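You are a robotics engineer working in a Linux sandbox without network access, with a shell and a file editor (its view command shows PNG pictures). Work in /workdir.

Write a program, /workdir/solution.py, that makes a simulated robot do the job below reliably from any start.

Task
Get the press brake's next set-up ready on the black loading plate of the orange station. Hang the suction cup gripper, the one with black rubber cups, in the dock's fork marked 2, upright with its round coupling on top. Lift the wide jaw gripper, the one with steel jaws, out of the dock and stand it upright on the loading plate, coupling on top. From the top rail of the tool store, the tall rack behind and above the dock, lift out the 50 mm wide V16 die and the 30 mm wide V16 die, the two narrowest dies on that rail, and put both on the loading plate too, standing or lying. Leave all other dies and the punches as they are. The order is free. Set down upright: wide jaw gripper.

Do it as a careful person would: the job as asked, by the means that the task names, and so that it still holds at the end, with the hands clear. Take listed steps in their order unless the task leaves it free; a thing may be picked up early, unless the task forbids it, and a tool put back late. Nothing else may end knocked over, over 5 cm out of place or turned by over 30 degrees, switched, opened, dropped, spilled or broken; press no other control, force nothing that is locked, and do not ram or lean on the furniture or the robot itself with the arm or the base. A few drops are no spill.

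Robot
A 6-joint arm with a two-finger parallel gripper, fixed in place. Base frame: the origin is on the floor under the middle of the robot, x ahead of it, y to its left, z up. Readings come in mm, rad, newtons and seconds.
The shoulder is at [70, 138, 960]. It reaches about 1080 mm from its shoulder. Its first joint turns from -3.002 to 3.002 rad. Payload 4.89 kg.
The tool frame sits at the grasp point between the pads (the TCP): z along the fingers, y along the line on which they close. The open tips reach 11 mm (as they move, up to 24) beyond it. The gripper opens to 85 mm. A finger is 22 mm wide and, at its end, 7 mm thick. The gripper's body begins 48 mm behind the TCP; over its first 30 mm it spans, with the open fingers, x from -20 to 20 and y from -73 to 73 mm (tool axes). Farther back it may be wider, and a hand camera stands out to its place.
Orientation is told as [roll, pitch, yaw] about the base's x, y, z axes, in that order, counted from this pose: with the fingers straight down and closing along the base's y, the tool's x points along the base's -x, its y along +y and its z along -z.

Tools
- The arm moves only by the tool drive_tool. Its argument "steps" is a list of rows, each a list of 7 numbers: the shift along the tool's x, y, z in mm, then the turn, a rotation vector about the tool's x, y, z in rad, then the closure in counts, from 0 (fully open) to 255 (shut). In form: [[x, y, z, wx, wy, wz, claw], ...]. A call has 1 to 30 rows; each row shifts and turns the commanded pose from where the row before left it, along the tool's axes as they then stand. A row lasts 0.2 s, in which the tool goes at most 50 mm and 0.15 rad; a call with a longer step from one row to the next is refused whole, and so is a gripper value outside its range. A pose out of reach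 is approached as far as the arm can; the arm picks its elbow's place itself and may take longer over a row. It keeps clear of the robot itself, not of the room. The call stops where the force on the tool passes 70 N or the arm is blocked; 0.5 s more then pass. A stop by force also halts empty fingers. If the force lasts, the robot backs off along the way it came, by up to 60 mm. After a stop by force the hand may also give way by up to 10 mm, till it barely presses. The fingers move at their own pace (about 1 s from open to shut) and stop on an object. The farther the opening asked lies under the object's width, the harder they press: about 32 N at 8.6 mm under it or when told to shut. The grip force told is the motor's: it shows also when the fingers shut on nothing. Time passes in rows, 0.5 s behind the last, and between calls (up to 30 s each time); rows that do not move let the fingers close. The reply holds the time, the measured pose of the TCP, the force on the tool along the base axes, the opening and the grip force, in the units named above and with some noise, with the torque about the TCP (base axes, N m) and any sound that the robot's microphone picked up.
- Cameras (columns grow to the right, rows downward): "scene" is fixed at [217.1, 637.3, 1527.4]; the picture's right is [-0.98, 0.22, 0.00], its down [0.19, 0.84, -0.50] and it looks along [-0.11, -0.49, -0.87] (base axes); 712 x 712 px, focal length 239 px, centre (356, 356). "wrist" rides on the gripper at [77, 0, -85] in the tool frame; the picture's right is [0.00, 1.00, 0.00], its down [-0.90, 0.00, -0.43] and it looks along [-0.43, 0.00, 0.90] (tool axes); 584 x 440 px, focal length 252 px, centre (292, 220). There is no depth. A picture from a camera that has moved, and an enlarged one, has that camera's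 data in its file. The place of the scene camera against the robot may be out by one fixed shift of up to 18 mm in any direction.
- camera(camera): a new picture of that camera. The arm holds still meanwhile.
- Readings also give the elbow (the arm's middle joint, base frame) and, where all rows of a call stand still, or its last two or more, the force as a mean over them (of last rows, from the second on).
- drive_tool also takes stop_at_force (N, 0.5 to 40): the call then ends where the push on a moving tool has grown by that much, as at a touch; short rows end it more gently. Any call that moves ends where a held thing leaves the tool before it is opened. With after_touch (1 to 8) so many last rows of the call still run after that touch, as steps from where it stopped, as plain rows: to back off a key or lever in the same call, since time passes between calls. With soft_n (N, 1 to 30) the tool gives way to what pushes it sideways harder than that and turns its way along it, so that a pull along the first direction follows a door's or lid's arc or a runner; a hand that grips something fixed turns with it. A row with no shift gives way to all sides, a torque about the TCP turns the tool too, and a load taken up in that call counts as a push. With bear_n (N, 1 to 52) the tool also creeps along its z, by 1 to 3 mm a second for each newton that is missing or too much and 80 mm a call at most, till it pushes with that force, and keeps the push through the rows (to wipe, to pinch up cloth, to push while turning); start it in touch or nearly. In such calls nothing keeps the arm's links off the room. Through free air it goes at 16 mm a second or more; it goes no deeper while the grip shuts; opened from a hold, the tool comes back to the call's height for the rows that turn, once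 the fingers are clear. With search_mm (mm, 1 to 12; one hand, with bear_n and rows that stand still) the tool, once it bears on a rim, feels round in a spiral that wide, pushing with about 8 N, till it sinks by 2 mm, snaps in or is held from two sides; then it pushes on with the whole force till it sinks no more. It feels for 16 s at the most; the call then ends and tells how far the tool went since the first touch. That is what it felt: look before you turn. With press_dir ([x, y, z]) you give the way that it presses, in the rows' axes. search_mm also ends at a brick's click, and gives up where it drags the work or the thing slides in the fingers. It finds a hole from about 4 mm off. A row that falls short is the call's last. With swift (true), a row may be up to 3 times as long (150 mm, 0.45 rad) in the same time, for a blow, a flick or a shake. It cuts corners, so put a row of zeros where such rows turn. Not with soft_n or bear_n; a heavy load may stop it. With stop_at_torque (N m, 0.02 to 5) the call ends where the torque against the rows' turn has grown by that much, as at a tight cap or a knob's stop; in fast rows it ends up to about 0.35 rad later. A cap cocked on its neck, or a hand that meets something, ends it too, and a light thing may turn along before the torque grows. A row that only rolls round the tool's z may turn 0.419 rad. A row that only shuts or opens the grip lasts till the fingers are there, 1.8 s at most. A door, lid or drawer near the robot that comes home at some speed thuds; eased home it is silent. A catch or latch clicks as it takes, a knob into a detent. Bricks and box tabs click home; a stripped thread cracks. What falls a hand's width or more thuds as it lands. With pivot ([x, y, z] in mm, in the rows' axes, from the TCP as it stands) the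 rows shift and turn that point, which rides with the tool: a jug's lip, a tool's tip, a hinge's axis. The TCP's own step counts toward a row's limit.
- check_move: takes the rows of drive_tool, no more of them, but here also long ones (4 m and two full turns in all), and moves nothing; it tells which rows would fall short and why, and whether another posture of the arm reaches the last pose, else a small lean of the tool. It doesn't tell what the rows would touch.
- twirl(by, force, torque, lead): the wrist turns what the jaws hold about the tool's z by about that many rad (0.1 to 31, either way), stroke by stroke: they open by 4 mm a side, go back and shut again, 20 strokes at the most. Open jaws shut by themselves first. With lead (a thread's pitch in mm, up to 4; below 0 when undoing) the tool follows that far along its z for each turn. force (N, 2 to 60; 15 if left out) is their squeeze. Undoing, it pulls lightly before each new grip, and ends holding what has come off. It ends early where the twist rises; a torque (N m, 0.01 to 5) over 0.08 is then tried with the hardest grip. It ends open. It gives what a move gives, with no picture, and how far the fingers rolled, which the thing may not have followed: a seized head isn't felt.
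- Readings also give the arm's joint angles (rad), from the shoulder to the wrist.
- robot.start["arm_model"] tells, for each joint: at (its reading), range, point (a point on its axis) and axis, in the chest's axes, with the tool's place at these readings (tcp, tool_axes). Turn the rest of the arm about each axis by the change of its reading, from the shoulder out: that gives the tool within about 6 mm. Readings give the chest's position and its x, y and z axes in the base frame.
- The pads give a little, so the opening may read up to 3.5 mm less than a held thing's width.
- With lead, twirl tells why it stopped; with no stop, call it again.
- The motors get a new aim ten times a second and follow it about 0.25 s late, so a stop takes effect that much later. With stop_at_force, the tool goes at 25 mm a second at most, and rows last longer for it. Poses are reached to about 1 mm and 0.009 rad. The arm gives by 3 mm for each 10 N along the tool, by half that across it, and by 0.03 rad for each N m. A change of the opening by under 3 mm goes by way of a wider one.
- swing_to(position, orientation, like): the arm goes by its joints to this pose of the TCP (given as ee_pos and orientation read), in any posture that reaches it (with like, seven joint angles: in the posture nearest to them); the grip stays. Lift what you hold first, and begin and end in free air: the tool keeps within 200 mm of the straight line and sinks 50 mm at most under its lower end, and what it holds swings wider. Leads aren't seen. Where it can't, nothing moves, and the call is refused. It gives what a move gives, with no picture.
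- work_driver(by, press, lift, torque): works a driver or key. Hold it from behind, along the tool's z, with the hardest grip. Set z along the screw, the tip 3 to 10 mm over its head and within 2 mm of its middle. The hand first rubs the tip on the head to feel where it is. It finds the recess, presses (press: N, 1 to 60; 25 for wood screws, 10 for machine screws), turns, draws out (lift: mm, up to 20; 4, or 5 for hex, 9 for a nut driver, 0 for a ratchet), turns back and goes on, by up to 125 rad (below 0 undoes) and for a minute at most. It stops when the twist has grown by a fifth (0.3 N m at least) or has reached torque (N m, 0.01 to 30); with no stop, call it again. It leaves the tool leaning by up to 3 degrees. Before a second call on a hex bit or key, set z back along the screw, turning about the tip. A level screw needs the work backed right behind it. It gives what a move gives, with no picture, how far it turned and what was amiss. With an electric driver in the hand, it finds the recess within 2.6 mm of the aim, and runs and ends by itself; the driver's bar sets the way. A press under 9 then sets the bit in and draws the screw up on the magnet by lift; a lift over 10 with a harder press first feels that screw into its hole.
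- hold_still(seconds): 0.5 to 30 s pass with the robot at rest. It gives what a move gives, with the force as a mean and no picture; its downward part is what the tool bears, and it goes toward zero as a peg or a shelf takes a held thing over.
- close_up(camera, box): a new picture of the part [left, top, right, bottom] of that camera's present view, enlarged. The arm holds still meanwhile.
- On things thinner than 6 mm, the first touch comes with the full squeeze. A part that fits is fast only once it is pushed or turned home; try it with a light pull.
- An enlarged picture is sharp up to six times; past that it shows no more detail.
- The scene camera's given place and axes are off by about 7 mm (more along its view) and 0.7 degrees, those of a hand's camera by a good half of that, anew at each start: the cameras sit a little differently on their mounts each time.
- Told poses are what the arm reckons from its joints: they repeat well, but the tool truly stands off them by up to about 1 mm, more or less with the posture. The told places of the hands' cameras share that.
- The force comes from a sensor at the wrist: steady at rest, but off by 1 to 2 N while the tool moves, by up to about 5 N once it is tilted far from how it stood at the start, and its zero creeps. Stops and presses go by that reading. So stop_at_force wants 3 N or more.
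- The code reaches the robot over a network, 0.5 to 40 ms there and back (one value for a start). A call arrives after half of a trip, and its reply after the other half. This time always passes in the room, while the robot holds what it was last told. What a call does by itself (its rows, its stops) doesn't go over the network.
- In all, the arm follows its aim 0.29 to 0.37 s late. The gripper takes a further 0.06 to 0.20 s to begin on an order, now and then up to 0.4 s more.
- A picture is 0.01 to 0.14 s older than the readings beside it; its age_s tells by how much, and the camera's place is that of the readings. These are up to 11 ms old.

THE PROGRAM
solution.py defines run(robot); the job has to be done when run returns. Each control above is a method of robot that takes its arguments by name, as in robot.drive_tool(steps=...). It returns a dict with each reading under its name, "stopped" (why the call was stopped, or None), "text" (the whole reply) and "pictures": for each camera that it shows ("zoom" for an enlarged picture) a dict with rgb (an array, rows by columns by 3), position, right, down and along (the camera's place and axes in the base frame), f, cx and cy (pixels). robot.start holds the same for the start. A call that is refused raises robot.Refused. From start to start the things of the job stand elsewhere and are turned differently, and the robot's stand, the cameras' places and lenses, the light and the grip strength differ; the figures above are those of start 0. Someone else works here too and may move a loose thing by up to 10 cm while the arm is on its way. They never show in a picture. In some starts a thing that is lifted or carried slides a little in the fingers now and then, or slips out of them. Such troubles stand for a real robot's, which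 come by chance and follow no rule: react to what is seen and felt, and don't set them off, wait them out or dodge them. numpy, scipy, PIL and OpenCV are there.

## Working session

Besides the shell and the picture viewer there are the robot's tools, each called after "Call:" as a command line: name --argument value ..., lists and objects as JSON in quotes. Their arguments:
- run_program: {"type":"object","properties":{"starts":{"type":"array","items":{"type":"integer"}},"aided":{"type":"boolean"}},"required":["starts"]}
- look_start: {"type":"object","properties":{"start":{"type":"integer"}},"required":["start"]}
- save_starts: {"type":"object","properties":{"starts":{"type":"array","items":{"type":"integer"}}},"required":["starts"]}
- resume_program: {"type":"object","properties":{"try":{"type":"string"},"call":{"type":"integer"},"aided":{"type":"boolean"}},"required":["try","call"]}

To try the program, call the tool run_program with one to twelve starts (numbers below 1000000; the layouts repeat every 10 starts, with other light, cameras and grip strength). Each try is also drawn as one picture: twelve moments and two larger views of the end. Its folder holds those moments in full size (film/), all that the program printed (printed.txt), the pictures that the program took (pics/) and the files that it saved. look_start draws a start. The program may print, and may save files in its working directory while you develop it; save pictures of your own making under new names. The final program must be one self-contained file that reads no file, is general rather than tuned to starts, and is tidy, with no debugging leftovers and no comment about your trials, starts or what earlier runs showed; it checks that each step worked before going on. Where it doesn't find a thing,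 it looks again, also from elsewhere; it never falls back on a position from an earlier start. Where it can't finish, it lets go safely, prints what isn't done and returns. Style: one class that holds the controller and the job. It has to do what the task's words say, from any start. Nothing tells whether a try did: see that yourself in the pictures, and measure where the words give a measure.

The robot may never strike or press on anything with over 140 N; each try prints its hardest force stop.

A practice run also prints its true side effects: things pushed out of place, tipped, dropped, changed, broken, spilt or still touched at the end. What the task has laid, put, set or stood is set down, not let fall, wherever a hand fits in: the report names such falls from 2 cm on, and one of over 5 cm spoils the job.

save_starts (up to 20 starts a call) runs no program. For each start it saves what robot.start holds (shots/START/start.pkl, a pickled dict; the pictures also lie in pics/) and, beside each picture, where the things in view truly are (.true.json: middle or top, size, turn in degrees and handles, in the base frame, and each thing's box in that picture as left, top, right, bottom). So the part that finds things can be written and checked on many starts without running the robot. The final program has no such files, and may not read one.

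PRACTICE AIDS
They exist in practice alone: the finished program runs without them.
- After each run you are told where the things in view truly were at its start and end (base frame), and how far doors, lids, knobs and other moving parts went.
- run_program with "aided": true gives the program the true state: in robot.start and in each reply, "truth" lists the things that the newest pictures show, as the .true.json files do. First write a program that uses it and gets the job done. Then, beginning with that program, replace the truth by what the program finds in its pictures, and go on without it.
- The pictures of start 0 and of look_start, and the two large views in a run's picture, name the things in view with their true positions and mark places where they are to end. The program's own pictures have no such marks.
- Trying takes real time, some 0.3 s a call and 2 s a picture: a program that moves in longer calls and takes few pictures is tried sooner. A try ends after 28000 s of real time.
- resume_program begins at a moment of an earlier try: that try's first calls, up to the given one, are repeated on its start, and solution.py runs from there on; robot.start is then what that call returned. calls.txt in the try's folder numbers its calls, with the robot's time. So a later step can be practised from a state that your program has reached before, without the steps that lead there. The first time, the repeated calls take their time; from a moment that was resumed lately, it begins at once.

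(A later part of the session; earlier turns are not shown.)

Call:
run_program --starts '[98,99,100,101,102,103,104,105,106,107,108,109]'

```text
start 98: the program ran to its end; ended at 471 s after 254 calls; force stops 0; side effects: none; picture: runs/080_start98/film.png
truly, at the start (base frame, mm): suction cup gripper middle [223.0, 611.0, 867.0], turned 25.0 degrees; second gripper fork top [513.0, -98.0, 668.0], turned -135.0 degrees; wide jaw gripper middle [620.0, 9.0, 735.0], turned -135.0 degrees
truly, at the end (base frame, mm): wide jaw gripper middle [188.0, 670.0, 867.0], turned -45.0 degrees; black loading plate top [240.0, 608.0, 800.0], turned -135.0 degrees; vee-sixteen die middle [223.0, 556.0, 814.0], turned -135.0 degrees; vee-sixteen die middle [295.0, 627.0, 814.0], turned -135.0 degrees; thickness feeler arm middle [230.0, 748.0, 808.0], turned to -0.0 degrees (shut 0.0, open 40.0)
truly, parts that move: thickness feeler arm turns from 0 (shut) to 40 (open) degrees: -0 at the start, -0 to -0 on the way, -0 at the end; tool lift slides from 0 (shut) to 420 (open) mm: -0 at the start, -0 to -0 on the way, -0 at the end
The set-up is ready.

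start 99: the program ran to its end; ended at 453 s after 252 calls; force stops 0; side effects: none; picture: runs/080_start99/film.png
truly, at the start (base frame, mm): suction cup gripper middle [121.0, 667.0, 867.0], turned 140.0 degrees; second gripper fork top [443.0, -98.0, 668.0], turned -135.0 degrees; wide jaw gripper middle [549.0, 9.0, 735.0], turned -135.0 degrees; black loading plate top [170.0, 608.0, 800.0], turned -135.0 degrees
truly, at the end (base frame, mm): suction cup gripper middle [443.0, -97.0, 735.0], turned 87.0 degrees; wide jaw gripper middle [117.0, 669.0, 867.0], turned -45.0 degrees; black loading plate top [170.0, 608.0, 800.0], turned -135.0 degrees; vee-sixteen die middle [151.0, 557.0, 814.0], turned -134.0 degrees; vee-sixteen die middle [224.0, 626.0, 814.0], turned -135.0 degrees; thickness feeler arm middle [160.0, 748.0, 808.0], turned to -0.0 degrees (shut 0.0, open 40.0)
truly, parts that move: thickness feeler arm turns from 0 (shut) to 40 (open) degrees: -0 at the start, -0 to -0 on the way, -0 at the end; tool lift slides from 0 (shut) to 420 (open) mm: -0 at the start, -0 to -0 on the way, -0 at the end
The set-up is ready.

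start 100: the program ran to its end; ended at 469 s after 260 calls; force stops 0; side effects: none; picture: runs/080_start100/film.png
truly, at the start (base frame, mm): suction cup gripper middle [244.0, 607.0, 867.0], turned -162.0 degrees; second gripper fork top [443.0, -98.0, 668.0], turned -135.0 degrees; wide jaw gripper middle [549.0, 9.0, 735.0], turned -135.0 degrees; black loading plate top [170.0, 608.0, 800.0], turned -135.0 degrees; vee-sixteen die middle [654.0, -379.0, 1415.0], turned -135.0 degrees
truly, at the end (base frame, mm): wide jaw gripper middle [116.0, 669.0, 867.0], turned -45.0 degrees; black loading plate top [170.0, 608.0, 800.0], turned -135.0 degrees; vee-sixteen die middle [154.0, 556.0, 814.0], turned -135.0 degrees; vee-sixteen die middle [225.0, 627.0, 814.0], turned -135.0 degrees; thickness feeler arm middle [160.0, 748.0, 808.0], turned to -0.0 degrees (shut 0.0, open 40.0)
truly, parts that move: thickness feeler arm turns from 0 (shut) to 40 (open) degrees: -0 at the start, -0 to -0 on the way, -0 at the end; tool lift slides from 0 (shut) to 420 (open) mm: -0 at the start, -0 to -0 on the way, -0 at the end
The set-up is ready.

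start 101: the program ran to its end; ended at 455 s after 243 calls; force stops 0; side effects: none; picture: runs/080_start101/film.png
truly, at the start (base frame, mm): suction cup gripper middle [621.0, 264.0, 867.0], turned 177.0 degrees; second gripper fork top [244.0, -382.0, 668.0], turned 180.0 degrees; wide jaw gripper middle [395.0, -382.0, 735.0], turned 180.0 degrees; black loading plate top [550.0, 310.0, 800.0], turned 180.0 degrees; vee-sixteen die middle [194.0, -730.0, 1415.0], turned 180.0 degrees; vee-sixteen die middle [134.0, -730.0, 1415.0], turned 180.0 degrees
truly, at the end (base frame, mm): suction cup gripper middle [245.0, -382.0, 735.0], turned 118.0 degrees; second gripper fork top [244.0, -382.0, 668.0], turned 180.0 degrees; wide jaw gripper middle [556.0, 389.0, 867.0], turned -90.0 degrees; black loading plate top [550.0, 310.0, 800.0], turned 180.0 degrees; vee-sixteen die middle [503.0, 285.0, 814.0], turned -180.0 degrees; vee-sixteen die middle [603.0, 285.0, 814.0], turned 180.0 degrees; thickness feeler arm middle [642.0, 416.0, 808.0], turned to -0.0 degrees (shut 0.0, open 40.0)
truly, parts that move: thickness feeler arm turns from 0 (shut) to 40 (open) degrees: -0 at the start, -0 to -0 on the way, -0 at the end
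The set-up is ready.

start 102: the program ran to its end; ended at 442 s after 255 calls; force stops 0; side effects: none; picture: runs/080_start102/film.png
truly, at the start (base frame, mm): suction cup gripper middle [725.0, 314.0, 867.0], turned -163.0 degrees; second gripper fork top [394.0, -432.0, 668.0], turned 180.0 degrees; wide jaw gripper middle [545.0, -432.0, 735.0], turned 180.0 degrees; black loading plate top [700.0, 260.0, 800.0], turned 180.0 degrees; vee-sixteen die middle [344.0, -780.0, 1415.0], turned 180.0 degrees; vee-sixteen die middle [284.0, -780.0, 1415.0], turned 180.0 degrees
truly, at the end (base frame, mm): suction cup gripper middle [395.0, -432.0, 735.0], turned 135.0 degrees; second gripper fork top [394.0, -432.0, 668.0], turned 180.0 degrees; wide jaw gripper middle [708.0, 341.0, 867.0], turned -90.0 degrees; black loading plate top [700.0, 260.0, 800.0], turned 180.0 degrees; vee-sixteen die middle [652.0, 234.0, 814.0], turned -180.0 degrees; vee-sixteen die middle [753.0, 233.0, 814.0], turned -180.0 degrees; thickness feeler arm middle [792.0, 366.0, 808.0], turned to -0.0 degrees (shut 0.0, open 40.0)
truly, parts that move: thickness feeler arm turns from 0 (shut) to 40 (open) degrees: -0 at the start, -0 to -0 on the way, -0 at the end; tool lift slides from 0 (shut) to 420 (open) mm: -0 at the start, -0 to -0 on the way, -0 at the end
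The set-up is ready.

start 103: the program ran to its end; ended at 476 s after 262 calls; force stops 0; side effects: none; picture: runs/080_start103/film.png
truly, at the start (base frame, mm): suction cup gripper middle [132.0, 542.0, 867.0], turned -132.0 degrees; second gripper fork top [372.0, -168.0, 668.0], turned -135.0 degrees; wide jaw gripper middle [479.0, -62.0, 735.0], turned -135.0 degrees
truly, at the end (base frame, mm): wide jaw gripper middle [46.0, 599.0, 867.0], turned -45.0 degrees; black loading plate top [99.0, 537.0, 800.0], turned -135.0 degrees; vee-sixteen die middle [83.0, 486.0, 814.0], turned -135.0 degrees; vee-sixteen die middle [151.0, 561.0, 814.0], turned -135.0 degrees; thickness feeler arm middle [89.0, 677.0, 808.0], turned to -0.0 degrees (shut 0.0, open 40.0)
truly, parts that move: thickness feeler arm turns from 0 (shut) to 40 (open) degrees: -0 at the start, -0 to -0 on the way, -0 at the end; tool lift slides from 0 (shut) to 420 (open) mm: -0 at the start, -0 to -0 on the way, -0 at the end
The set-up is ready.

start 104: the program ran to its end; ended at 484 s after 272 calls; force stops 0; side effects: none; picture: runs/080_start104/film.png
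truly, at the start (base frame, mm): suction cup gripper middle [186.0, 746.0, 867.0], turned -139.0 degrees; second gripper fork top [549.0, 8.0, 668.0], turned -135.0 degrees; wide jaw gripper middle [655.0, 115.0, 735.0], turned -135.0 degrees; black loading plate top [276.0, 714.0, 800.0], turned -135.0 degrees; vee-sixteen die middle [760.0, -273.0, 1415.0], turned -135.0 degrees; vee-sixteen die middle [717.0, -315.0, 1415.0], turned -135.0 degrees; vee-twenty die middle [761.0, -272.0, 1151.0], turned -135.0 degrees; vee-twenty die middle [816.0, -217.0, 1151.0], turned -135.0 degrees; vee-twenty die middle [818.0, -215.0, 892.0], turned -135.0 degrees; vee-twenty die middle [888.0, -144.0, 1151.0], turned -135.0 degrees; vee-twenty die middle [663.0, -370.0, 1151.0], turned -135.0 degrees; vee-twenty die middle [890.0, -142.0, 892.0], turned -135.0 degrees; tool lift middle [491.0, -410.0, 1129.0], slid to -0.0 (shut 0.0, open 420.0); vee-sixteen die middle [614.0, -418.0, 1151.0], turned -135.0 degrees; vee-twenty die middle [620.0, -412.0, 892.0], turned -135.0 degrees
truly, at the end (base frame, mm): wide jaw gripper middle [224.0, 776.0, 867.0], turned -43.0 degrees; black loading plate top [276.0, 714.0, 800.0], turned -135.0 degrees; vee-sixteen die middle [260.0, 663.0, 814.0], turned -135.0 degrees; vee-sixteen die middle [308.0, 758.0, 814.0], turned -135.0 degrees; thickness feeler arm middle [266.0, 854.0, 808.0], turned to -0.0 degrees (shut 0.0, open 40.0)
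truly, parts that move: tool lift slides from 0 (shut) to 420 (open) mm: -0 at the start, -0 to -0 on the way, -0 at the end; thickness feeler arm turns from 0 (shut) to 40 (open) degrees: -0 at the start, -0 to -0 on the way, -0 at the end
The set-up is ready.

start 105: the program ran to its end; ended at 555 s after 342 calls; force stops 0; side effects: none; picture: runs/080_start105/film.png
truly, at the start (base frame, mm): suction cup gripper middle [766.0, -258.0, 867.0], turned 124.0 degrees; wide jaw gripper middle [115.0, -655.0, 735.0], turned 135.0 degrees; black loading plate top [714.0, -276.0, 800.0], turned 135.0 degrees; thickness feeler arm middle [854.0, -266.0, 808.0], turned to -0.0 degrees (shut 0.0, open 40.0)
truly, at the end (base frame, mm): suction cup gripper middle [8.0, -548.0, 735.0], turned 64.0 degrees; wide jaw gripper middle [773.0, -224.0, 867.0], turned -126.0 degrees; black loading plate top [714.0, -276.0, 800.0], turned 135.0 degrees; vee-sixteen die middle [659.0, -257.0, 814.0], turned 136.0 degrees; vee-sixteen die middle [735.0, -333.0, 814.0], turned 135.0 degrees; thickness feeler arm middle [854.0, -266.0, 808.0], turned to -0.0 degrees (shut 0.0, open 40.0)
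truly, parts that move: thickness feeler arm turns from 0 (shut) to 40 (open) degrees: -0 at the start, -0 to -0 on the way, -0 at the end; tool lift slides from 0 (shut) to 420 (open) mm: -0 at the start, -0 to -0 on the way, -0 at the end
The set-up is ready.

start 106: the program ran to its end; ended at 452 s after 259 calls; force stops 0; side effects: none; picture: runs/080_start106/film.png
truly, at the start (base frame, mm): suction cup gripper middle [303.0, 754.0, 867.0], turned -20.0 degrees; second gripper fork top [584.0, -27.0, 668.0], turned -135.0 degrees; wide jaw gripper middle [691.0, 80.0, 735.0], turned -135.0 degrees; black loading plate top [311.0, 679.0, 800.0], turned -135.0 degrees; vee-sixteen die middle [795.0, -308.0, 1415.0], turned -135.0 degrees; vee-sixteen die middle [753.0, -351.0, 1415.0], turned -135.0 degrees
truly, at the end (base frame, mm): suction cup gripper middle [585.0, -26.0, 735.0], turned -80.0 degrees; second gripper fork top [584.0, -27.0, 668.0], turned -135.0 degrees; wide jaw gripper middle [258.0, 740.0, 867.0], turned -45.0 degrees; black loading plate top [311.0, 679.0, 800.0], turned -135.0 degrees; vee-sixteen die middle [294.0, 626.0, 814.0], turned -135.0 degrees; vee-sixteen die middle [365.0, 699.0, 814.0], turned -135.0 degrees; thickness feeler arm middle [301.0, 819.0, 808.0], turned to -0.0 degrees (shut 0.0, open 40.0)
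truly, parts that move: thickness feeler arm turns from 0 (shut) to 40 (open) degrees: -0 at the start, -0 to -0 on the way, -0 at the end
The set-up is ready.

start 107: the program ran to its end; ended at 453 s after 253 calls; force stops 0; side effects: none; picture: runs/080_start107/film.png
truly, at the start (base frame, mm): suction cup gripper middle [244.0, 552.0, 867.0], turned 95.0 degrees; second gripper fork top [513.0, -98.0, 668.0], turned -135.0 degrees; wide jaw gripper middle [620.0, 9.0, 735.0], turned -135.0 degrees; vee-sixteen die middle [725.0, -379.0, 1415.0], turned -135.0 degrees; vee-sixteen die middle [682.0, -421.0, 1415.0], turned -135.0 degrees
truly, at the end (base frame, mm): suction cup gripper middle [514.0, -98.0, 735.0], turned 35.0 degrees; wide jaw gripper middle [189.0, 669.0, 867.0], turned -45.0 degrees; black loading plate top [240.0, 608.0, 800.0], turned -135.0 degrees; vee-sixteen die middle [224.0, 555.0, 814.0], turned -135.0 degrees; vee-sixteen die middle [295.0, 628.0, 814.0], turned -135.0 degrees; thickness feeler arm middle [230.0, 748.0, 808.0], turned to -0.0 degrees (shut 0.0, open 40.0)
truly, parts that move: thickness feeler arm turns from 0 (shut) to 40 (open) degrees: -0 at the start, -0 to -0 on the way, -0 at the end; tool lift slides from 0 (shut) to 420 (open) mm: -0 at the start, -0 to -0 on the way, -0 at the end
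The set-up is ready.

start 108: the program ran to its end; ended at 454 s after 254 calls; force stops 0; side effects: none; picture: runs/080_start108/film.png
truly, at the start (base frame, mm): suction cup gripper middle [223.0, 611.0, 867.0], turned 25.0 degrees; second gripper fork top [513.0, -98.0, 668.0], turned -135.0 degrees; wide jaw gripper middle [620.0, 9.0, 735.0], turned -135.0 degrees; vee-sixteen die middle [725.0, -379.0, 1415.0], turned -135.0 degrees; vee-sixteen die middle [682.0, -421.0, 1415.0], turned -135.0 degrees
truly, at the end (base frame, mm): wide jaw gripper middle [189.0, 668.0, 867.0], turned -39.0 degrees; black loading plate top [240.0, 608.0, 800.0], turned -135.0 degrees; vee-sixteen die middle [223.0, 558.0, 814.0], turned -135.0 degrees; vee-sixteen die middle [296.0, 628.0, 814.0], turned -135.0 degrees; thickness feeler arm middle [230.0, 748.0, 808.0], turned to -0.0 degrees (shut 0.0, open 40.0)
truly, parts that move: thickness feeler arm turns from 0 (shut) to 40 (open) degrees: -0 at the start, -0 to -0 on the way, -0 at the end; tool lift slides from 0 (shut) to 420 (open) mm: -0 at the start, -0 to -0 on the way, -0 at the end
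The set-up is ready.

start 109: the program ran to its end; ended at 452 s after 251 calls; force stops 0; side effects: none; picture: runs/080_start109/film.png
truly, at the start (base frame, mm): suction cup gripper middle [121.0, 667.0, 867.0], turned 140.0 degrees; second gripper fork top [443.0, -98.0, 668.0], turned -135.0 degrees; wide jaw gripper middle [549.0, 9.0, 735.0], turned -135.0 degrees; black loading plate top [170.0, 608.0, 800.0], turned -135.0 degrees
truly, at the end (base frame, mm): suction cup gripper middle [443.0, -98.0, 735.0], turned 80.0 degrees; wide jaw gripper middle [117.0, 668.0, 867.0], turned -45.0 degrees; black loading plate top [170.0, 608.0, 800.0], turned -135.0 degrees; vee-sixteen die middle [155.0, 555.0, 814.0], turned -134.0 degrees; vee-sixteen die middle [225.0, 627.0, 814.0], turned -135.0 degrees; thickness feeler arm middle [160.0, 748.0, 808.0], turned to -0.0 degrees (shut 0.0, open 40.0)
truly, parts that move: thickness feeler arm turns from 0 (shut) to 40 (open) degrees: -0 at the start, -0 to -0 on the way, -0 at the end; tool lift slides from 0 (shut) to 420 (open) mm: -0 at the start, -0 to -0 on the way, -0 at the end
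The set-up is ready.
```

```bash
cd /workdir && md5sum solution.py dev/final_v7.py && for s in 98 99 100 101 102 103 104 105 106 107 108 109; do echo "== $s: $(cat runs/080_start$s/printed.txt | tr '\n' '|')"; done; ls runs/080_start98 runs/080_start98/film; ls runs/080_start98/pics | tail -12; cat v/p.py
```

```text
5ed90dab0577f37eb9eede7992b05ea4  solution.py
5ed90dab0577f37eb9eede7992b05ea4  dev/final_v7.py
== 98: The set-up is ready.|
== 99: The set-up is ready.|
== 100: The set-up is ready.|
== 101: The set-up is ready.|
== 102: The set-up is ready.|
== 103: The set-up is ready.|
== 104: The set-up is ready.|
== 105: The set-up is ready.|
== 106: The set-up is ready.|
== 107: The set-up is ready.|
== 108: The set-up is ready.|
== 109: The set-up is ready.|
runs/080_start98:
calls.txt
film
film.png
pics
printed.txt
solution.py

runs/080_start98/film:
00_0s.png
01_33s.png
02_53s.png
03_79s.png
04_104s.png
05_131s.png
06_155s.png
07_206s.png
08_259s.png
09_333s.png
10_392s.png
11_471s.png
252_zoom.json
252_zoom.png
265_zoom.json
265_zoom.png
277_zoom.json
277_zoom.png
282_zoom.json
282_zoom.png
289_zoom.json
289_zoom.png
293_zoom.json
293_zoom.png
import sys,json,glob,numpy as np
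from PIL import Image,ImageDraw
d=sys.argv[1];cols=int(sys.argv[2]);ims=[]
for n in sys.argv[3:]:
    f=glob.glob(f'{d}/pics/{int(n):03d}_*.png')[0]
    im=Image.open(f).convert('RGB');im.thumbnail((420,420));ImageDraw.Draw(im).text((3,3),n,fill=(255,255,0));ims.append(im)
    j=json.load(open(f[:-3]+'json'));print(n,{k:(np.round(v,2).tolist() if not isinstance(v,str) else v) for k,v in j.items() if k in('position','along','age_s')})
o=Image.new('RGB',(420*cols,420*((len(ims)+cols-1)//cols)))
for i,im in enumerate(ims):o.paste(im,(420*(i%cols),420*(i//cols)))
o.save('v/a.png')
```

```bash
cd /workdir && sed -n 420,760p solution.py
```

```text
        score = (cv2.filter2D((gx * gx - gy * gy) * weight, -1, ring * np.cos(2 * bearing))
                 + cv2.filter2D(2 * gx * gy * weight, -1, ring * np.sin(2 * bearing)))
        return score[margin:-margin, margin:-margin], places[margin:-margin, margin:-margin]

    def match_coupling(self, view, middle, half, rises, pitch, axes):
        """The score and the place of the best coupling near middle, at one of these rises along the third axis."""
        best, place = 0.0, None
        for rise in rises:
            boss, _ = self.circle_score(view, middle + (rise + BOSS_HEIGHT) * axes[2], half, BOSS_RADIUS, pitch, axes)
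            flange, places = self.circle_score(view, middle + rise * axes[2], half, FLANGE_RADIUS, pitch, axes)
            score = (flange + boss) / 2
            if score.max() > best:
                best, place = score.max(), places[np.unravel_index(score.argmax(), score.shape)]
        return best, place

    def find_coupling(self, view, middle, half, rises=(0.0,), pitch=0.5):
        """The place of an upright gripper's coupling near middle, or None."""
        score, place = self.match_coupling(view, middle, half, rises, pitch, (X, Y, Z))
        return place if score > 0.48 else None

    def find_fallen_gripper(self, view):
        """The flange's middle and the heading (degrees) of the suction cup gripper if it lies on the plate, or None."""
        pitch, margin = 1.25, 48
        level = PLATE_MIDDLE + (FLANGE_WIDTH + BLOCK_SIDE) / 2 * Z
        image, places = self.flatten(view, level, PLATE_HALF - 15 + margin * pitch, pitch)
        gx, gy, slope = self.gradient(np.log(image.min(2) + 25))
        weight = 1 / np.maximum(slope, 0.08)
        distance, bearing = self.polar(margin * pitch, pitch)
        best, found = 0.0, None
        for heading in range(0, 360, 2):
            angle = np.radians(heading)
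            along, across = distance * np.cos(bearing - angle), distance * np.abs(np.sin(bearing - angle))
            rim = (np.abs(along - MIDDLE_TO_FLANGE) < FLANGE_THICKNESS / 2 - 1) & (across < 20)
            block = (np.abs(along + MIDDLE_TO_BLOCK) < BLOCK_THICKNESS / 2) & (across < BLOCK_SIDE / 2)
            kx, ky, outline = self.gradient(rim | block)
            score = (cv2.filter2D(gx * weight, -1, kx) + cv2.filter2D(gy * weight, -1, ky)) / outline.sum()
            score = score[margin:-margin, margin:-margin]
            if score.max() > best:
                middle = places[margin:, margin:][np.unravel_index(score.argmax(), score.shape)] - BLOCK_SIDE / 2 * Z
                best, found = score.max(), (middle + MIDDLE_TO_FLANGE * self.turn(Z, angle) @ X, heading)
        return found if best > 0.55 else None

    def find_dies(self, view):
        """The left and right x of each die on the top rail, by its bright face."""
        middle = np.array([np.mean(DIE_SECTION), DIE_FACE_Y, DIE_TOP_Z])
        bands = []
        for drop in (22, 90):
            image, places = self.flatten(view, middle - drop * Z, (np.ptp(DIE_SECTION) / 2, 8), 0.25, (X, Z))
            profile = np.median(image.mean(2), axis=0)
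            lit = profile > np.maximum(0.5 * ndimage.maximum_filter1d(profile, 41), 0.25 * profile.max())
            spans = [places[0, run[0], 0] for run in ndimage.find_objects(ndimage.label(lit)[0])]
            bands.append(np.array([(span[0], span[-1]) for span in spans if len(span) > 30]).reshape(-1, 2))
        return [(upper + lower) / 2 + [-DIE_BEVEL, DIE_BEVEL] for upper in bands[0] for lower in bands[1]
                if abs(upper[0] - lower[0]) < 2.5 and (abs(upper[1] - lower[1]) < 2.5 or min(np.ptp(upper), np.ptp(lower)) > 60)]

    def find_die_mark(self, view, middle, axes):
        """The place of the dark hole in a die's face near middle, or None."""
        pitch = 0.5
        image, places = self.flatten(view, middle, (16, 55), pitch, axes)
        mark = np.pad(np.zeros([int(side / pitch) for side in DIE_MARK_SIZE], np.float32), 9, constant_values=1)
        _, score, _, corner = cv2.minMaxLoc(cv2.matchTemplate(np.log(image.mean(2) + 12), mark, cv2.TM_CCOEFF_NORMED))
        return places[corner[1] + mark.shape[0] // 2, corner[0] + mark.shape[1] // 2] if score > 0.7 else None

    def find_lying_die(self, view, width):
        """The middle and the heading (degrees) of a die that lies on the plate as a bright bar, or None."""
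        pitch = 1.5
        image, places = self.flatten(view, PLATE_MIDDLE + DIE_THICKNESS * Z, PLATE_HALF - 3, pitch)
        tone = (46 * np.log(image.min(2) + 1)).astype(np.uint8)
        bright = cv2.threshold(tone, 0, 1, cv2.THRESH_OTSU)[1].astype(np.float32)
        distance, bearing = self.polar(DIE_LENGTH / 2 + 12, pitch)
        best, found = 0.0, None
        for heading in range(0, 180, 2):
            beyond = np.maximum(np.abs(distance * np.cos(bearing - np.radians(heading))) - DIE_LENGTH / 2,
                                np.abs(distance * np.sin(bearing - np.radians(heading))) - width / 2)
            bar, rim = beyond < -1, (beyond > 1) & (beyond < 8)
            score = cv2.filter2D(bright, -1, bar / bar.sum() - rim / rim.sum(), borderType=cv2.BORDER_CONSTANT)
            if score.max() > best:
                best, found = score.max(), (places[np.unravel_index(score.argmax(), score.shape)], heading)
        return found if best > 0.79 else None

    def search(self, target, half, sides, find):
        """Look down at a place from one side after the other. Returns what find makes of a picture, or None."""
        self.rise(CLEAR_Z)
        for heading, lean in sides:
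            if self.view_from(target, 300, self.tool_down(heading, lean)):
                found = find(self.look_at(target, half))
                if found is not None:
                    return found
        return None

    # ---------------------------------------------------------------- surveying the cell

    def locate_station(self):
        """Find the plate roughly: in the scene picture, else by looking round with the wrist camera."""
        if self.search_station(self.make_view(self.robot.start["pictures"]["scene"], "scene")):
            return
        self.rise(1230)
        joints = self.arm_joints(*self.aim)
        for roll in (0.0, 1.3, 2.6, -1.3, -2.6):
            self.move(*self.arm_pose(np.append(joints[:5], roll)), sweep=True)
            if self.search_station(self.look()):
                return
        if not self.search_station(self.look("scene")):
            raise RuntimeError("the loading plate was not found")

    def calibrate(self):
        """Fit the cell's pose and the wrist camera's mount to all landmarks seen so far."""
        origin, axes = self.origin, self.axes

        def misfit(guess):
            self.mount, self.origin, self.axes = guess[:6], origin + guess[6:9], axes @ self.turn(Z, guess[9])
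            parts = [guess[:3] / 0.007, guess[3:6] / 4, self.origin[2:]]
            for view, pixels, points, tolerance in self.sightings:
                scale = np.linalg.norm(points - self.camera_pose(view)[0], axis=1, keepdims=True) / view["f"]
                parts.append(((self.project(view, points) - pixels) * scale / tolerance).ravel())
            return np.concatenate(parts)

        fit = least_squares(misfit, np.append(self.mount, np.zeros(4)), loss="soft_l1", x_scale="jac")
        typical = np.median(np.abs(misfit(fit.x)))
        if typical > 3:
            raise RuntimeError("the pictures of the cell do not agree")

    def survey_plate(self):
        """Measure the plate and the wrist camera's mount from several sides."""
        self.rise(1150)
        for heading in (200, 270, 130):
            if (self.view_from(PLATE_MIDDLE, 480, self.tool_down(heading))
                    and self.adopt_plate(self.look_at(PLATE_MIDDLE, (230, 230, 0)), PLATE_MIDDLE, 280)):
                break
        else:
            raise RuntimeError("the loading plate was not found from above")
        for heading, lean in ((120, -12), (180, 0), (280, 20), (240, -25), (320, 0), (90, 10), (200, -20)):
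            if not self.view_from(PLATE_MIDDLE, 370, self.tool_down(heading, lean)):
                continue
            view = self.look_at(PLATE_MIDDLE, (135, 135, 0))
            match = self.match_screws(self.find_screws(view, PLATE_MIDDLE, 165, 0.5, 0.4))
            if match and abs(match[0]) < 0.1:
                self.sightings.append((view, self.project(view, match[2]), match[3], 0.3))
            if len(self.sightings) == 4:
                break
        if len(self.sightings) < 3:
            raise RuntimeError("too few of the plate's screws were seen")
        self.calibrate()

    def survey_dock(self):
        """Find the fork marked 2 and check that it is free."""
        self.rise(CLEAR_Z)
        labels = []
        for heading, lean in ((90, 0), (180, -22), (135, -10), (45, 0), (170, -35), (150, -35)):
            if not self.view_from(LABEL + 45 * Y, 290, self.tool_down(heading, lean)):
                continue
            view = self.look_at(LABEL + 45 * Y, (55, 95, 10))
            place = self.find_label(view)
            if place is not None:
                labels.append((view, self.project(view, [place]), LABEL[None], 0.4))
            if len(labels) == 2:
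                break
        else:
            raise RuntimeError("the fork marked 2 was not found")
        self.sightings += labels
        self.calibrate()
        view, pixels = labels[-1][:2]
        self.seat = self.on_level(view, pixels, LABEL[2])[0] + LABEL_TO_SEAT
        if self.find_coupling(view, self.seat, 20) is not None:
            raise RuntimeError("the fork marked 2 is taken")
        for self.dock_lean in (0.0, -6.0, 6.0, -12.0, 12.0):
            if all(self.reaches(self.seat - 10 * Y + rise * Z, self.tool_down(180, self.dock_lean)) for rise in (0, 100, 260)):
                return
        raise RuntimeError("the fork marked 2 is out of reach")

    # ---------------------------------------------------------------- the grippers

    def search_standing(self):
        """The coupling of a gripper that stands on the plate, or None."""
        level = PLATE_MIDDLE + FLANGE_HEIGHT * Z
        return self.search(level, (160, 160, 0), ((240, -10), (300, -10), (200, -5)),
                           lambda view: self.find_coupling(view, level, 140, pitch=0.8))

    def search_fallen(self):
        """The flange and the heading of the suction cup gripper if it lies on the plate, or None."""
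        return self.search(PLATE_MIDDLE + 60 * Z, (170, 170, 0), ((270, -5), (200, -5), (320, -5)), self.find_fallen_gripper)

    def search_hanging(self, middle, half):
        """The coupling of a gripper that hangs in the dock near middle, or None."""
        return self.search(middle, (half + 45, 75, 0), ((160, -10), (110, -5), (180, -25)),
                           lambda view: self.find_coupling(view, middle, (half, 35)))

    def over_coupling(self, place, depth):
        """The TCP's position at which the shut fingertips are this deep under a flange's upper face."""
        return place + (self.tip_reach(FLANGE_WIDTH) + abs(self.tool[2, 0]) * FINGER_WIDTH / 2 - depth) * Z

    def grip_coupling(self, place, depth, opening):
        """Look at a coupling from just above it, and grip its flange. Returns its place, or None."""
        self.set_opening(opening)
        for _ in range(3):
            self.move(place + 60 * Z)
            seen = self.find_coupling(self.look_at(place, (50, 50, 0)), place, 15)
            if seen is None:
                return None
            place, moved = seen, np.linalg.norm(seen - place)
            if moved < 6:
                break
        self.move(place + 35 * Z)
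        goal = self.over_coupling(place, depth)
        self.feel(goal, 6)
        if self.position[2] < goal[2] + 3 and self.grip(FLANGE_WIDTH):
            return place
        self.set_opening(opening)
        self.rise(place[2] + 60)
        return None

    def held_coupling(self):
        """The held flange's offset from the TCP, as the wrist camera shows it."""
        rises = np.arange(-32.0, -14.0) if self.holding_boss else np.arange(-18.0, 14.0)
        for _ in range(2):
            view = self.look_at(self.position + rises.mean() * Z, (45, 45, 12))
            place = self.find_coupling(view, self.position, 15, rises)
            if place is not None:
                return place - self.position
            self.move(self.position + 30 * Z)
        raise RuntimeError("the gripper in the hand was not seen")

    def level_held_gripper(self):
        """Turn the hand till the held gripper hangs upright, going by the tilt of its coupling in a wrist picture."""
        view, position, tool = self.look_at(self.position, (50, 50, 20)), self.position, self.tool

        def score(turn):
            return self.match_coupling(view, position, 12, np.arange(-6.0, 16.0, 2.0), 0.7, turn)[0]

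        best = np.eye(3)
        for axis, span, step in ((1, 42, 6), (0, 15, 3), (1, 12, 3)):
            best = max((self.turn(tool[:, axis], angle) @ best for angle in np.radians(np.arange(-span, span + 1, step))), key=score)
        if score(best) < 0.4:
            raise RuntimeError("the gripper in the hand was not seen")
        self.move(position, best @ tool, step=10)

    def set_down(self, position):
        """Lower the held gripper till it touches twice at one height, which is expected with the TCP at this position."""
        height = self.position[2] if self.feel(position + 4 * Z, 5) else np.inf
        for _ in range(4):
            if not self.feel(position - 8 * Z, 5, step=1.0):
                raise RuntimeError("the held gripper found no support")
            height, sunk = self.position[2], height - self.position[2]
            if sunk < 1.5:
                break
        if height > position[2] + 18:
            raise RuntimeError("the held gripper met something on its way down")

    def lift_from_plate(self, heading, lean, height):
        """Grip the gripper that stands on the plate and lift it by this height. Returns whether one stood there."""
        for _ in range(3):
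            place = self.search_standing()
            if place is None:
                return False
            self.move(place + 65 * Z, self.tool_down(heading, lean), sweep=True)
            if self.grip_coupling(place, DEEP_GRIP, 85) is not None:
                beside_feeler = (place - FEELER_END > -30).all()
                self.feel(self.position + max(height, 60 * beside_feeler) * Z, 35)
                self.require_flange_grip()
                return True
        raise RuntimeError("the gripper on the plate could not be gripped")

    def stand_up_fallen_gripper(self):
        """Lift the fallen suction cup gripper by its flange: it swings down between the fingers, and the hand turns it the rest."""
        found = self.search_fallen()
        if found is None:
            raise RuntimeError("the suction cup gripper was not found")
        flange, heading = found
        axis = self.turn(Z, np.radians(heading)) @ X
        tools = sorted((self.tool_down(heading), self.tool_down(heading + 180)), key=lambda tool: -tool[0, 0])
        tool = tools[0] if self.reaches(flange, tools[0]) else tools[1]
        self.set_opening(85)
        self.move(flange + 130 * Z, tool, sweep=True)
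        for aside in (0, 10, -10):
            grasp = flange + aside * tool[:, 1] + (self.tip_reach(FLANGE_WIDTH) - 14) * Z
            self.feel(grasp + 55 * Z, 6)
            if not self.feel(grasp, 6) and self.grip(FLANGE_WIDTH):
                break
            self.set_opening(85)
            self.rise(grasp[2] + 55)
        else:
            raise RuntimeError("the fallen gripper could not be gripped")
        shift = np.clip(flange - 70 * axis, [-30, -60, 0], [30, 60, np.inf]) - flange
        lift = FLANGE_HEIGHT - (FLANGE_WIDTH + FLANGE_THICKNESS) / 2 + 18
        hinge = np.cross(Z, axis)  # the hand leans a little about it, as the gripper's swing stops short of upright
        arc = [(grasp + shift * (1 - np.cos(angle)) + lift * np.sin(angle) * Z, self.turn(hinge, angle ** 2 / 10) @ tool)
               for angle in np.linspace(0, np.pi / 2, 30)]
        if self.follow([self.to_base(*pose) for pose in arc], stop_at_force=25):
            raise RuntimeError("the fallen gripper could not be lifted")
        for _ in range(2):
            self.level_held_gripper()
        self.set_down(arc[-1][0] - 16 * Z)
        self.set_opening(85)
        self.move(self.position - 70 * self.tool[:, 2], step=15)

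    def shift_in_fork(self, place, goal):
        """Move a hanging gripper along its fork, holding the flange by its rim above the prongs."""
        self.move(place + 100 * Z, self.tool_down(180, self.dock_lean), sweep=True)
        place = self.grip_coupling(place, RIM_GRIP, 77)
        if place is None:
            raise RuntimeError("the hanging gripper could not be gripped")
        self.feel(self.over_coupling(place, RIM_GRIP) + 5 * Z, 35, step=2)
        self.feel(self.over_coupling(goal, RIM_GRIP) + 5 * Z, 10, step=2)
        self.set_down(self.over_coupling(goal, RIM_GRIP))
        self.set_opening(77)
        self.rise(goal[2] + 60)

    def put_in_fork(self):
        """Bring the held gripper low over the plate to fork 2, and hang it as far in as the fingers allow."""
        front, parked = self.seat + 95 * Y, self.seat + FINGER_ROOM * Y
        height = self.position[2]
        self.move([*PLATE_GATE[:2], height])
        self.require_flange_grip()
        self.move([*front[:2], height], self.tool_down(180, self.dock_lean), sweep=True)
        for _ in range(3):
            self.move(front + 20 * Z)
            offset = self.held_coupling()
            entry = front - 15 * Y + 6 * Z - offset
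            self.move(entry)
            self.feel(parked + 6 * Z - offset, 8)
            if self.position[1] + offset[1] < parked[1] + 4:
                self.set_down(parked - offset)
                self.set_opening(76)
                self.rise(parked[2] + 60)
                return parked
            self.feel(entry, 20)
        raise RuntimeError("the suction cup gripper did not go into the fork")

    def hang_suction_gripper(self):
        """Returns whether the suction cup gripper hangs in fork 2; if it does not, works on that."""
        place = self.search_hanging(self.seat, 15)
        if place is not None and np.linalg.norm(place - self.seat) < 5:
            return True
        if place is None:
            if not self.lift_from_plate(240, self.dock_lean, 25):
                self.stand_up_fallen_gripper()
                return False
            place = self.put_in_fork()
        self.shift_in_fork(place, self.seat)
        return False
```

```bash
cd /workdir && sed -n 760,1080p solution.py
```

```text
    def take_from_dock(self):
        """Draw the wide jaw gripper out of its fork and bring it to the plate's open side."""
        for fork in (1, 3, 4):
            place = self.search_hanging(self.seat + (2 - fork) * FORK_PITCH * X, 50)
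            if place is not None:
                break
        else:
            raise RuntimeError("the wide jaw gripper was not found in the dock")
        parked = np.array([place[0], self.seat[1] + FINGER_ROOM, place[2]])
        self.shift_in_fork(place, parked)
        place = self.grip_coupling(parked, DEEP_GRIP, 76)
        if place is None:
            raise RuntimeError("the wide jaw gripper could not be gripped")
        lifted = self.over_coupling(place, DEEP_GRIP) + 5 * Z
        self.feel(lifted, 35, step=2)
        self.require_flange_grip()
        if self.feel(lifted + 80 * Y, 10):
            raise RuntimeError("the wide jaw gripper did not come out of its fork")
        self.move(self.position + 40 * Y + 60 * Z)
        self.rise(PLATE_GATE[2] + 55)
        self.move(PLATE_GATE + 55 * Z, self.tool_down(270, self.dock_lean), sweep=True)

    def stand_wide_jaw_gripper(self):
        """Returns whether the wide jaw gripper stands on the loading area; if it does not, works on that."""
        place = self.search_standing()
        if place is not None and (np.abs(place[:2]) < LOADING_AREA_HALF - 20).all():
            return True
        if place is None:
            self.take_from_dock()
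        elif not self.lift_from_plate(270, 0, 60):
            raise RuntimeError("the wide jaw gripper no longer stands on the plate")
        height = 80 if self.holding_boss else 50
        self.rise(GRIPPER_SPOT[2] + height)
        self.move(GRIPPER_SPOT + height * Z)
        offset = self.held_coupling()
        self.move(GRIPPER_SPOT + 35 * Z - offset)
        self.set_down(GRIPPER_SPOT - offset)
        self.set_opening(85)
        self.move(self.position + 70 * Z, step=15)
        return False

    # ---------------------------------------------------------------- the dies

    def go_to_rack_hub(self):
        self.move([-250, -660, 1250], self.tool_down(95), sweep=True)

    def survey_rail(self, widths):
        """Look at the top rail from before it. Returns the left and right x of its dies, with one of these widths among them."""
        for x in (-385, -420, -350):
            for slant in (0, 30, 40):
                if self.reaches([x, RACK_FRONT_Y, 1460], self.tool_level(slant)):
                    self.move([x, RACK_FRONT_Y, 1460], self.tool_level(slant), sweep=True)
                    dies = self.find_dies(self.look_at([np.mean(DIE_SECTION), DIE_FACE_Y, DIE_TOP_Z - 60], (165, 0, 70)))
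                    if any(abs(right - left - width) < 3 for left, right in dies[:-1] for width in widths):
                        return dies
                    break
        raise RuntimeError("the dies were not found on the top rail")

    def works_at(self, position, tool):
        """Whether the hand reaches a pose at the rail, and the way back from it, with something to spare."""
        return all(self.reaches(position - 5 * X - back * tool[:, 2], tool) for back in (0, 60))

    def die_grasp(self, width, middle, slant):
        """The pose and the opening to grip a die at its balance point: by its sides or, at a slant, by two opposite edges."""
        tool = self.tool_level(slant)
        back_edge = np.array([width, -DIE_THICKNESS, 0]) / 2 @ tool
        opening = 2 * back_edge[1]
        depth = abs(back_edge[2]) + (6 if slant else 0) - self.tip_reach(opening)
        return np.array([middle, DIE_FACE_Y - DIE_THICKNESS / 2, DIE_BALANCE_Z]) + depth * tool[:, 2], tool, opening

    def plan_grip(self, dies, widths):
        """How to get at one of these dies: its index and width, the hand's slant and how far the die must first go left."""
        for width in widths:
            index = next((k for k, (left, right) in enumerate(dies[:-1]) if abs(right - left - width) < 3), None)
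            if index is None:
                continue
            diagonal = np.degrees(np.arctan2(DIE_THICKNESS, width))
            for slant in (0.0, diagonal, diagonal + 3, diagonal + 6):
                lack = max(FINGER_GAP, 2 * slant) - (dies[index + 1][0] - dies[index][1])
                shift = lack + 4 if lack > 0 else 0.0
                taken = sum(right - left + LEAST_GAP for left, right in dies[:index]) + LEAST_GAP
                position, tool, _ = self.die_grasp(width, np.mean(dies[index]) - shift, slant)
                if dies[index][0] - shift - taken > DIE_SECTION[0] and self.works_at(position, tool):
                    return index, width, slant, shift
        raise RuntimeError("there is no way to get at the dies")

    def push_die(self, edge, gap, distance):
        """Push a die to the left by its right edge. A close neighbour is first rocked back a little, which bares that edge."""
        low = DIE_SHOULDER_Z + 38
        height = low if gap > LEAST_GAP else low + 32
        for slant in (0, 24, 30, 36, 42, 48, 54):
            tool = self.tool_level(slant, 8)
            if slant >= 30 and gap > FINGER_GAP:
                opening, corner, depth = 0.0, -FINGER_THICKNESS, 7.0
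            else:
                opening = 45.0 if slant else 76.0
                corner, depth = opening / 2, 11 - FINGER_THICKNESS * np.sin(np.radians(slant))
            tip = tool @ [0, corner, self.tip_reach(opening)]
            start = np.array([edge + 3.5, DIE_FACE_Y, height]) - tip
            inside = start - depth * Y
            end = np.array([inside[0] - min(distance, 35) - 6, inside[1], low - tip[2]])
            if self.works_at(end, tool):
                break
        else:
            raise RuntimeError("the die is out of reach")
        self.set_opening(opening)
        self.move(start + 16 * Y - 45 * tool[:, 2], tool, sweep=True)
        self.move(start + 16 * Y, step=20)
        for position in (inside, inside - min(12, distance) * X, end):
            if self.feel(position, 35, step=1.0):
                break
        self.feel(self.position + 5 * X, 20, step=2)
        self.feel(self.position + 20 * Y, 20)
        self.move(self.position - 50 * tool[:, 2], step=20)

    def tip_off_rail(self, edge, room):
        """Tip the gripped die over its left shoulder, so that it leans on the lower finger, and lift it off the rail."""
        grasp, tool = self.position, self.tool
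        pivot = np.array([edge, grasp[1], DIE_SHOULDER_Z])
        for lean in np.arcsin(np.clip((room - 15) / (DIE_TOP_Z - DIE_SHOULDER_Z), 0, 0.57)) * np.array([1, 0.5, 0]):
            turns = [self.turn(Y, -angle) for angle in np.linspace(0, lean, int(lean / 0.03) + 1)]
            path = [(pivot + turn @ (grasp - pivot), turn @ tool) for turn in turns]
            path += [(path[-1][0] + rise * Z, path[-1][1]) for rise in np.linspace(0, DIE_LIFT, 13)[1:]]
            if lean == 0 or self.works_at(*path[-1]):
                break
        if self.follow([self.to_base(*pose) for pose in path[1:]], stop_at_force=30):
            raise RuntimeError("the die did not come out of the rail")

    def return_die(self, grasp, width):
        """Feel for the rail's slot and lower the upright die into it. Returns whether it stands there, with the TCP at grasp."""
        for aside in (0, 2, -2):
            self.move([grasp[0], grasp[1] + aside, self.position[2]], step=10)
            touched = self.feel(grasp + aside * Y - 5 * Z, DIE_WEIGHT_PER_MM * width, step=1.0)
            if touched and abs(self.position[2] - grasp[2]) < 2.5:
                return True
            self.feel([*self.position[:2], grasp[2] + DIE_LIFT], 30)
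        return False

    def lift_die(self, middle, width, room, slant):
        """Lift the gripped die clear of the rail, making up for a slide in the fingers. Returns whether it is out.

        A die that is held by two edges must stay in balance: if it slides, it goes back for a fresh grip.
        """
        grasp, tool = self.position, self.tool
        self.tip_off_rail(middle - width / 2, 0 if slant else room)
        height, turn = self.position[2], self.tool @ tool.T
        for _ in range(3):
            mark = self.position + turn @ ([middle, DIE_FACE_Y, DIE_MARK_Z] - grasp)
            seen = self.find_die_mark(self.look(), mark, (turn @ X, turn @ Z))
            slide = 12.0 if seen is None else mark[2] - seen[2]
            if slant and seen is not None and slide > 6 and self.return_die(grasp + slide * Z, width):
                return False
            if self.position[2] > height + slide - 4:
                break
            self.feel([*self.position[:2], height + slide], 30)
        self.move(self.position - 60 * self.tool[:, 2], step=15)
        return True

    def take_die(self, widths):
        """Make room round one of these dies, grip it and lift it out. Returns its width and the hand's slant."""
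        for _ in range(14):
            dies = self.survey_rail(widths)
            index, width, slant, shift = self.plan_grip(dies, widths)
            left, right = dies[index]
            room = left - (dies[index - 1][1] if index else DIE_SECTION[0])
            if index and room - shift < LEAST_GAP:
                self.push_die(left - room, room, FINGER_GAP + shift - room)
            elif shift:
                self.push_die(right, dies[index + 1][0] - right, shift)
            else:
                grasp, tool, opening = self.die_grasp(width, (left + right) / 2, slant)
                self.set_opening(opening + 9)
                self.move(grasp - 50 * tool[:, 2], tool, sweep=True)
                if not self.feel(grasp, 5) and self.grip(opening) and self.lift_die((left + right) / 2, width, room, slant):
                    return width, slant
                self.set_opening(opening + 9)
                self.move(self.position - 60 * tool[:, 2], step=15)
        raise RuntimeError("no die could be gripped")

    def lay_die(self, width):
        """Lower the held die till it lies flat under its own weight and a light push, and let go."""
        self.feel([*self.position[:2], PLATE_Z + 10], DIE_WEIGHT_PER_MM * width + 4, step=2)
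        if self.position[2] > PLATE_Z + 52:
            raise RuntimeError("the die met something on its way down")
        self.set_opening(self.reading["gripper_width"] + 10)
        self.move(self.position - 50 * self.tool[:, 2], step=15)
        self.rise(CLEAR_Z)
        self.set_opening(85)

    def bring_die(self, widths):
        """Fetch one of these dies from the rail. It is carried on its side, resting on the lower finger."""
        self.rise(CLEAR_Z)
        self.go_to_rack_hub()
        width, slant = self.take_die(widths)
        spot, on_side = DIE_SPOTS[width], self.turn(Y, -np.pi / 2) @ self.tool_level()
        self.move([-290, -840, 1430], on_side)
        self.move([-250, -680, 1300], self.turn(X, np.pi / 4) @ on_side, sweep=True)
        self.move([120, -110, 1100], self.turn(Y, -np.pi / 4) @ self.tool_down(90), sweep=True)
        self.move(spot + 200 * Z, self.turn(Y, np.radians(slant / 2)) @ self.tool_down(90), step=15, sweep=True)
        self.move(spot + 110 * Z, step=15)
        self.lay_die(width)

    def straighten_die(self, width, middle, heading):
        """Move a die that lies astray on the plate to its spot, gripping it where the fingers clear the feeler."""
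        tool = self.tool_down(180 + heading)
        for along in (0, 15, -15, 30, -30):
            fingers = middle + along * tool[:, 0] + np.outer([-1, 1], tool[:, 1]) * (width / 2 + 10) - FEELER_END
            if np.hypot(fingers[:, 0], np.minimum(fingers[:, 1], 0)).min() > 16:
                break
        grasp = np.array([*middle[:2], PLATE_Z + 3 + self.tip_reach(width)]) + along * tool[:, 0]
        self.set_opening(width + 12)
        self.move(grasp + 150 * Z, tool, sweep=True)
        if self.feel(grasp, 5) or not self.grip(width):
            self.set_opening(width + 12)
            raise RuntimeError("the die on the plate could not be gripped")
        lifted = grasp + (4 if along else 60) * Z  # held off its middle, a die would swing out of the fingers
        self.feel(lifted, 35)
        self.move([*(DIE_SPOTS[width] - along * Y)[:2], lifted[2]], self.tool_down(270), step=10)
        self.lay_die(width)

    def search_lying(self):
        """The middle and the heading of each die that lies on the plate, by its width."""
        lying = {}

        def find_both(view):
            for width in DIE_SPOTS.keys() - lying.keys():
                found = self.find_lying_die(view, width)
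                if found:
                    lying[width] = found
            return lying if len(lying) == len(DIE_SPOTS) else None

        self.search(PLATE_MIDDLE + 30 * Z, (160, 160, 0), ((270, 5), (200, 0)), find_both)
        return lying

    def load_dies(self, keep_room=True):
        """Returns whether both dies lie on the loading area, leaving room for the rest if asked; if not, works on that."""
        lying = self.search_lying()
        for width, (middle, heading) in lying.items():
            off_spot = (np.abs(middle - DIE_SPOTS[width])[:2] > (11, 35)).any() or abs(heading - 90) > 12
            if off_spot and (keep_room or (np.abs(middle[:2]) > LOADING_AREA_HALF - 10).any()):
                self.straighten_die(width, middle, heading)
                return False
        missing = [width for width in DIE_SPOTS if width not in lying]
        if missing:
            self.bring_die(missing)
        return not missing

    # ---------------------------------------------------------------- the job

    def over_plate(self):
        return np.abs(self.position - PLATE_MIDDLE)[:2].max() < PLATE_HALF - 10 and self.tool[2, 2] < -0.9

    def let_go(self):
        """Set what is held down on the plate beneath it, or else back where it came from, and open the fingers."""
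        way_back = self.trail[::-1]
        if way_back and not self.over_plate():
            self.follow(way_back, stop_at_force=30)
        if self.over_plate():
            self.feel([*self.position[:2], PLATE_Z + 15], 8, step=2)
        elif way_back and self.miss(way_back[-1]) > 15:
            raise RuntimeError("there is no safe place to let go of what is held")
        self.set_opening(self.reading["gripper_width"] + 9)

    def recover(self):
        """After trouble: let go safely and bring the open hand into free air."""
        self.rest()
        if self.holding:
            self.let_go()
        if self.position[2] < CLEAR_Z or self.position[1] < RACK_FRONT_Y - 20:
            self.feel(self.position - 80 * self.tool[:, 2], 25)
        if self.position[2] > 1300:
            self.go_to_rack_hub()
        self.rise(CLEAR_Z)
        self.set_opening(85)

    def complete(self, step):
        """Repeat a step till it finds itself done. Returns whether it did."""
        troubles = 0
        for _ in range(8):
            try:
                if step():
                    return True
            except (RuntimeError, self.robot.Refused) as trouble:
                print(f"Trouble: {trouble}.")
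                self.recover()
                troubles += 1
                if troubles == 4:
                    break
        return False

    def run(self):
        """Clear the plate, load it, and look once more whether each part still holds."""
        hung = loaded = stood = False
        try:
            self.locate_station()
            self.survey_plate()
            self.survey_dock()
            hung = self.complete(self.hang_suction_gripper)
            if not hung and (self.search_standing() is not None or self.search_fallen() is not None):
                raise RuntimeError("the plate is not free")
            loaded = self.complete(self.load_dies)
            stood = self.complete(self.stand_wide_jaw_gripper)
            hung = hung and self.search_hanging(self.seat, 15) is not None
            loaded = loaded and self.complete(lambda: self.load_dies(keep_room=False))
            stood = stood and self.complete(self.stand_wide_jaw_gripper)
            self.rise(CLEAR_Z + 100)
        except (RuntimeError, self.robot.Refused) as trouble:
            print(f"Stopped: {trouble}.")
        parts = {"the suction cup gripper in fork 2": hung, "the 30 mm and 50 mm dies on the plate": loaded,
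                 "the wide jaw gripper upright on the plate": stood}
        undone = [name for name, done in parts.items() if not done]
        print(f"Not done: {'; '.join(undone)}." if undone else "The set-up is ready.")


def run(robot):
    SetupJob(robot).run()
```

```bash
cd /workdir && cat > v/chk.py <<'EOF'
import sys,glob,json,numpy as np
from PIL import Image,ImageDraw
run=sys.argv[1]; starts=sys.argv[2:]
rows=[]
for s in starts:
    fs=sorted(glob.glob(f'runs/{run}_start{s}/pics/*_zoom.png'))
    pick=fs[-3:]
    row=[]
    for f in pick:
        im=Image.open(f).convert('RGB');im.thumbnail((400,300));ImageDraw.Draw(im).text((3,3),s+' '+f.split('/')[-1],fill=(255,255,0));row.append(im)
    rows.append(row)
o=Image.new('RGB',(400*3,300*len(rows)))
for r,row in enumerate(rows):
    for c,im in enumerate(row): o.paste(im,(400*c,300*r))
o.save('v/a.png')
EOF
python v/chk.py 080 98 100 103 104 108
```

```text
(no output)
```

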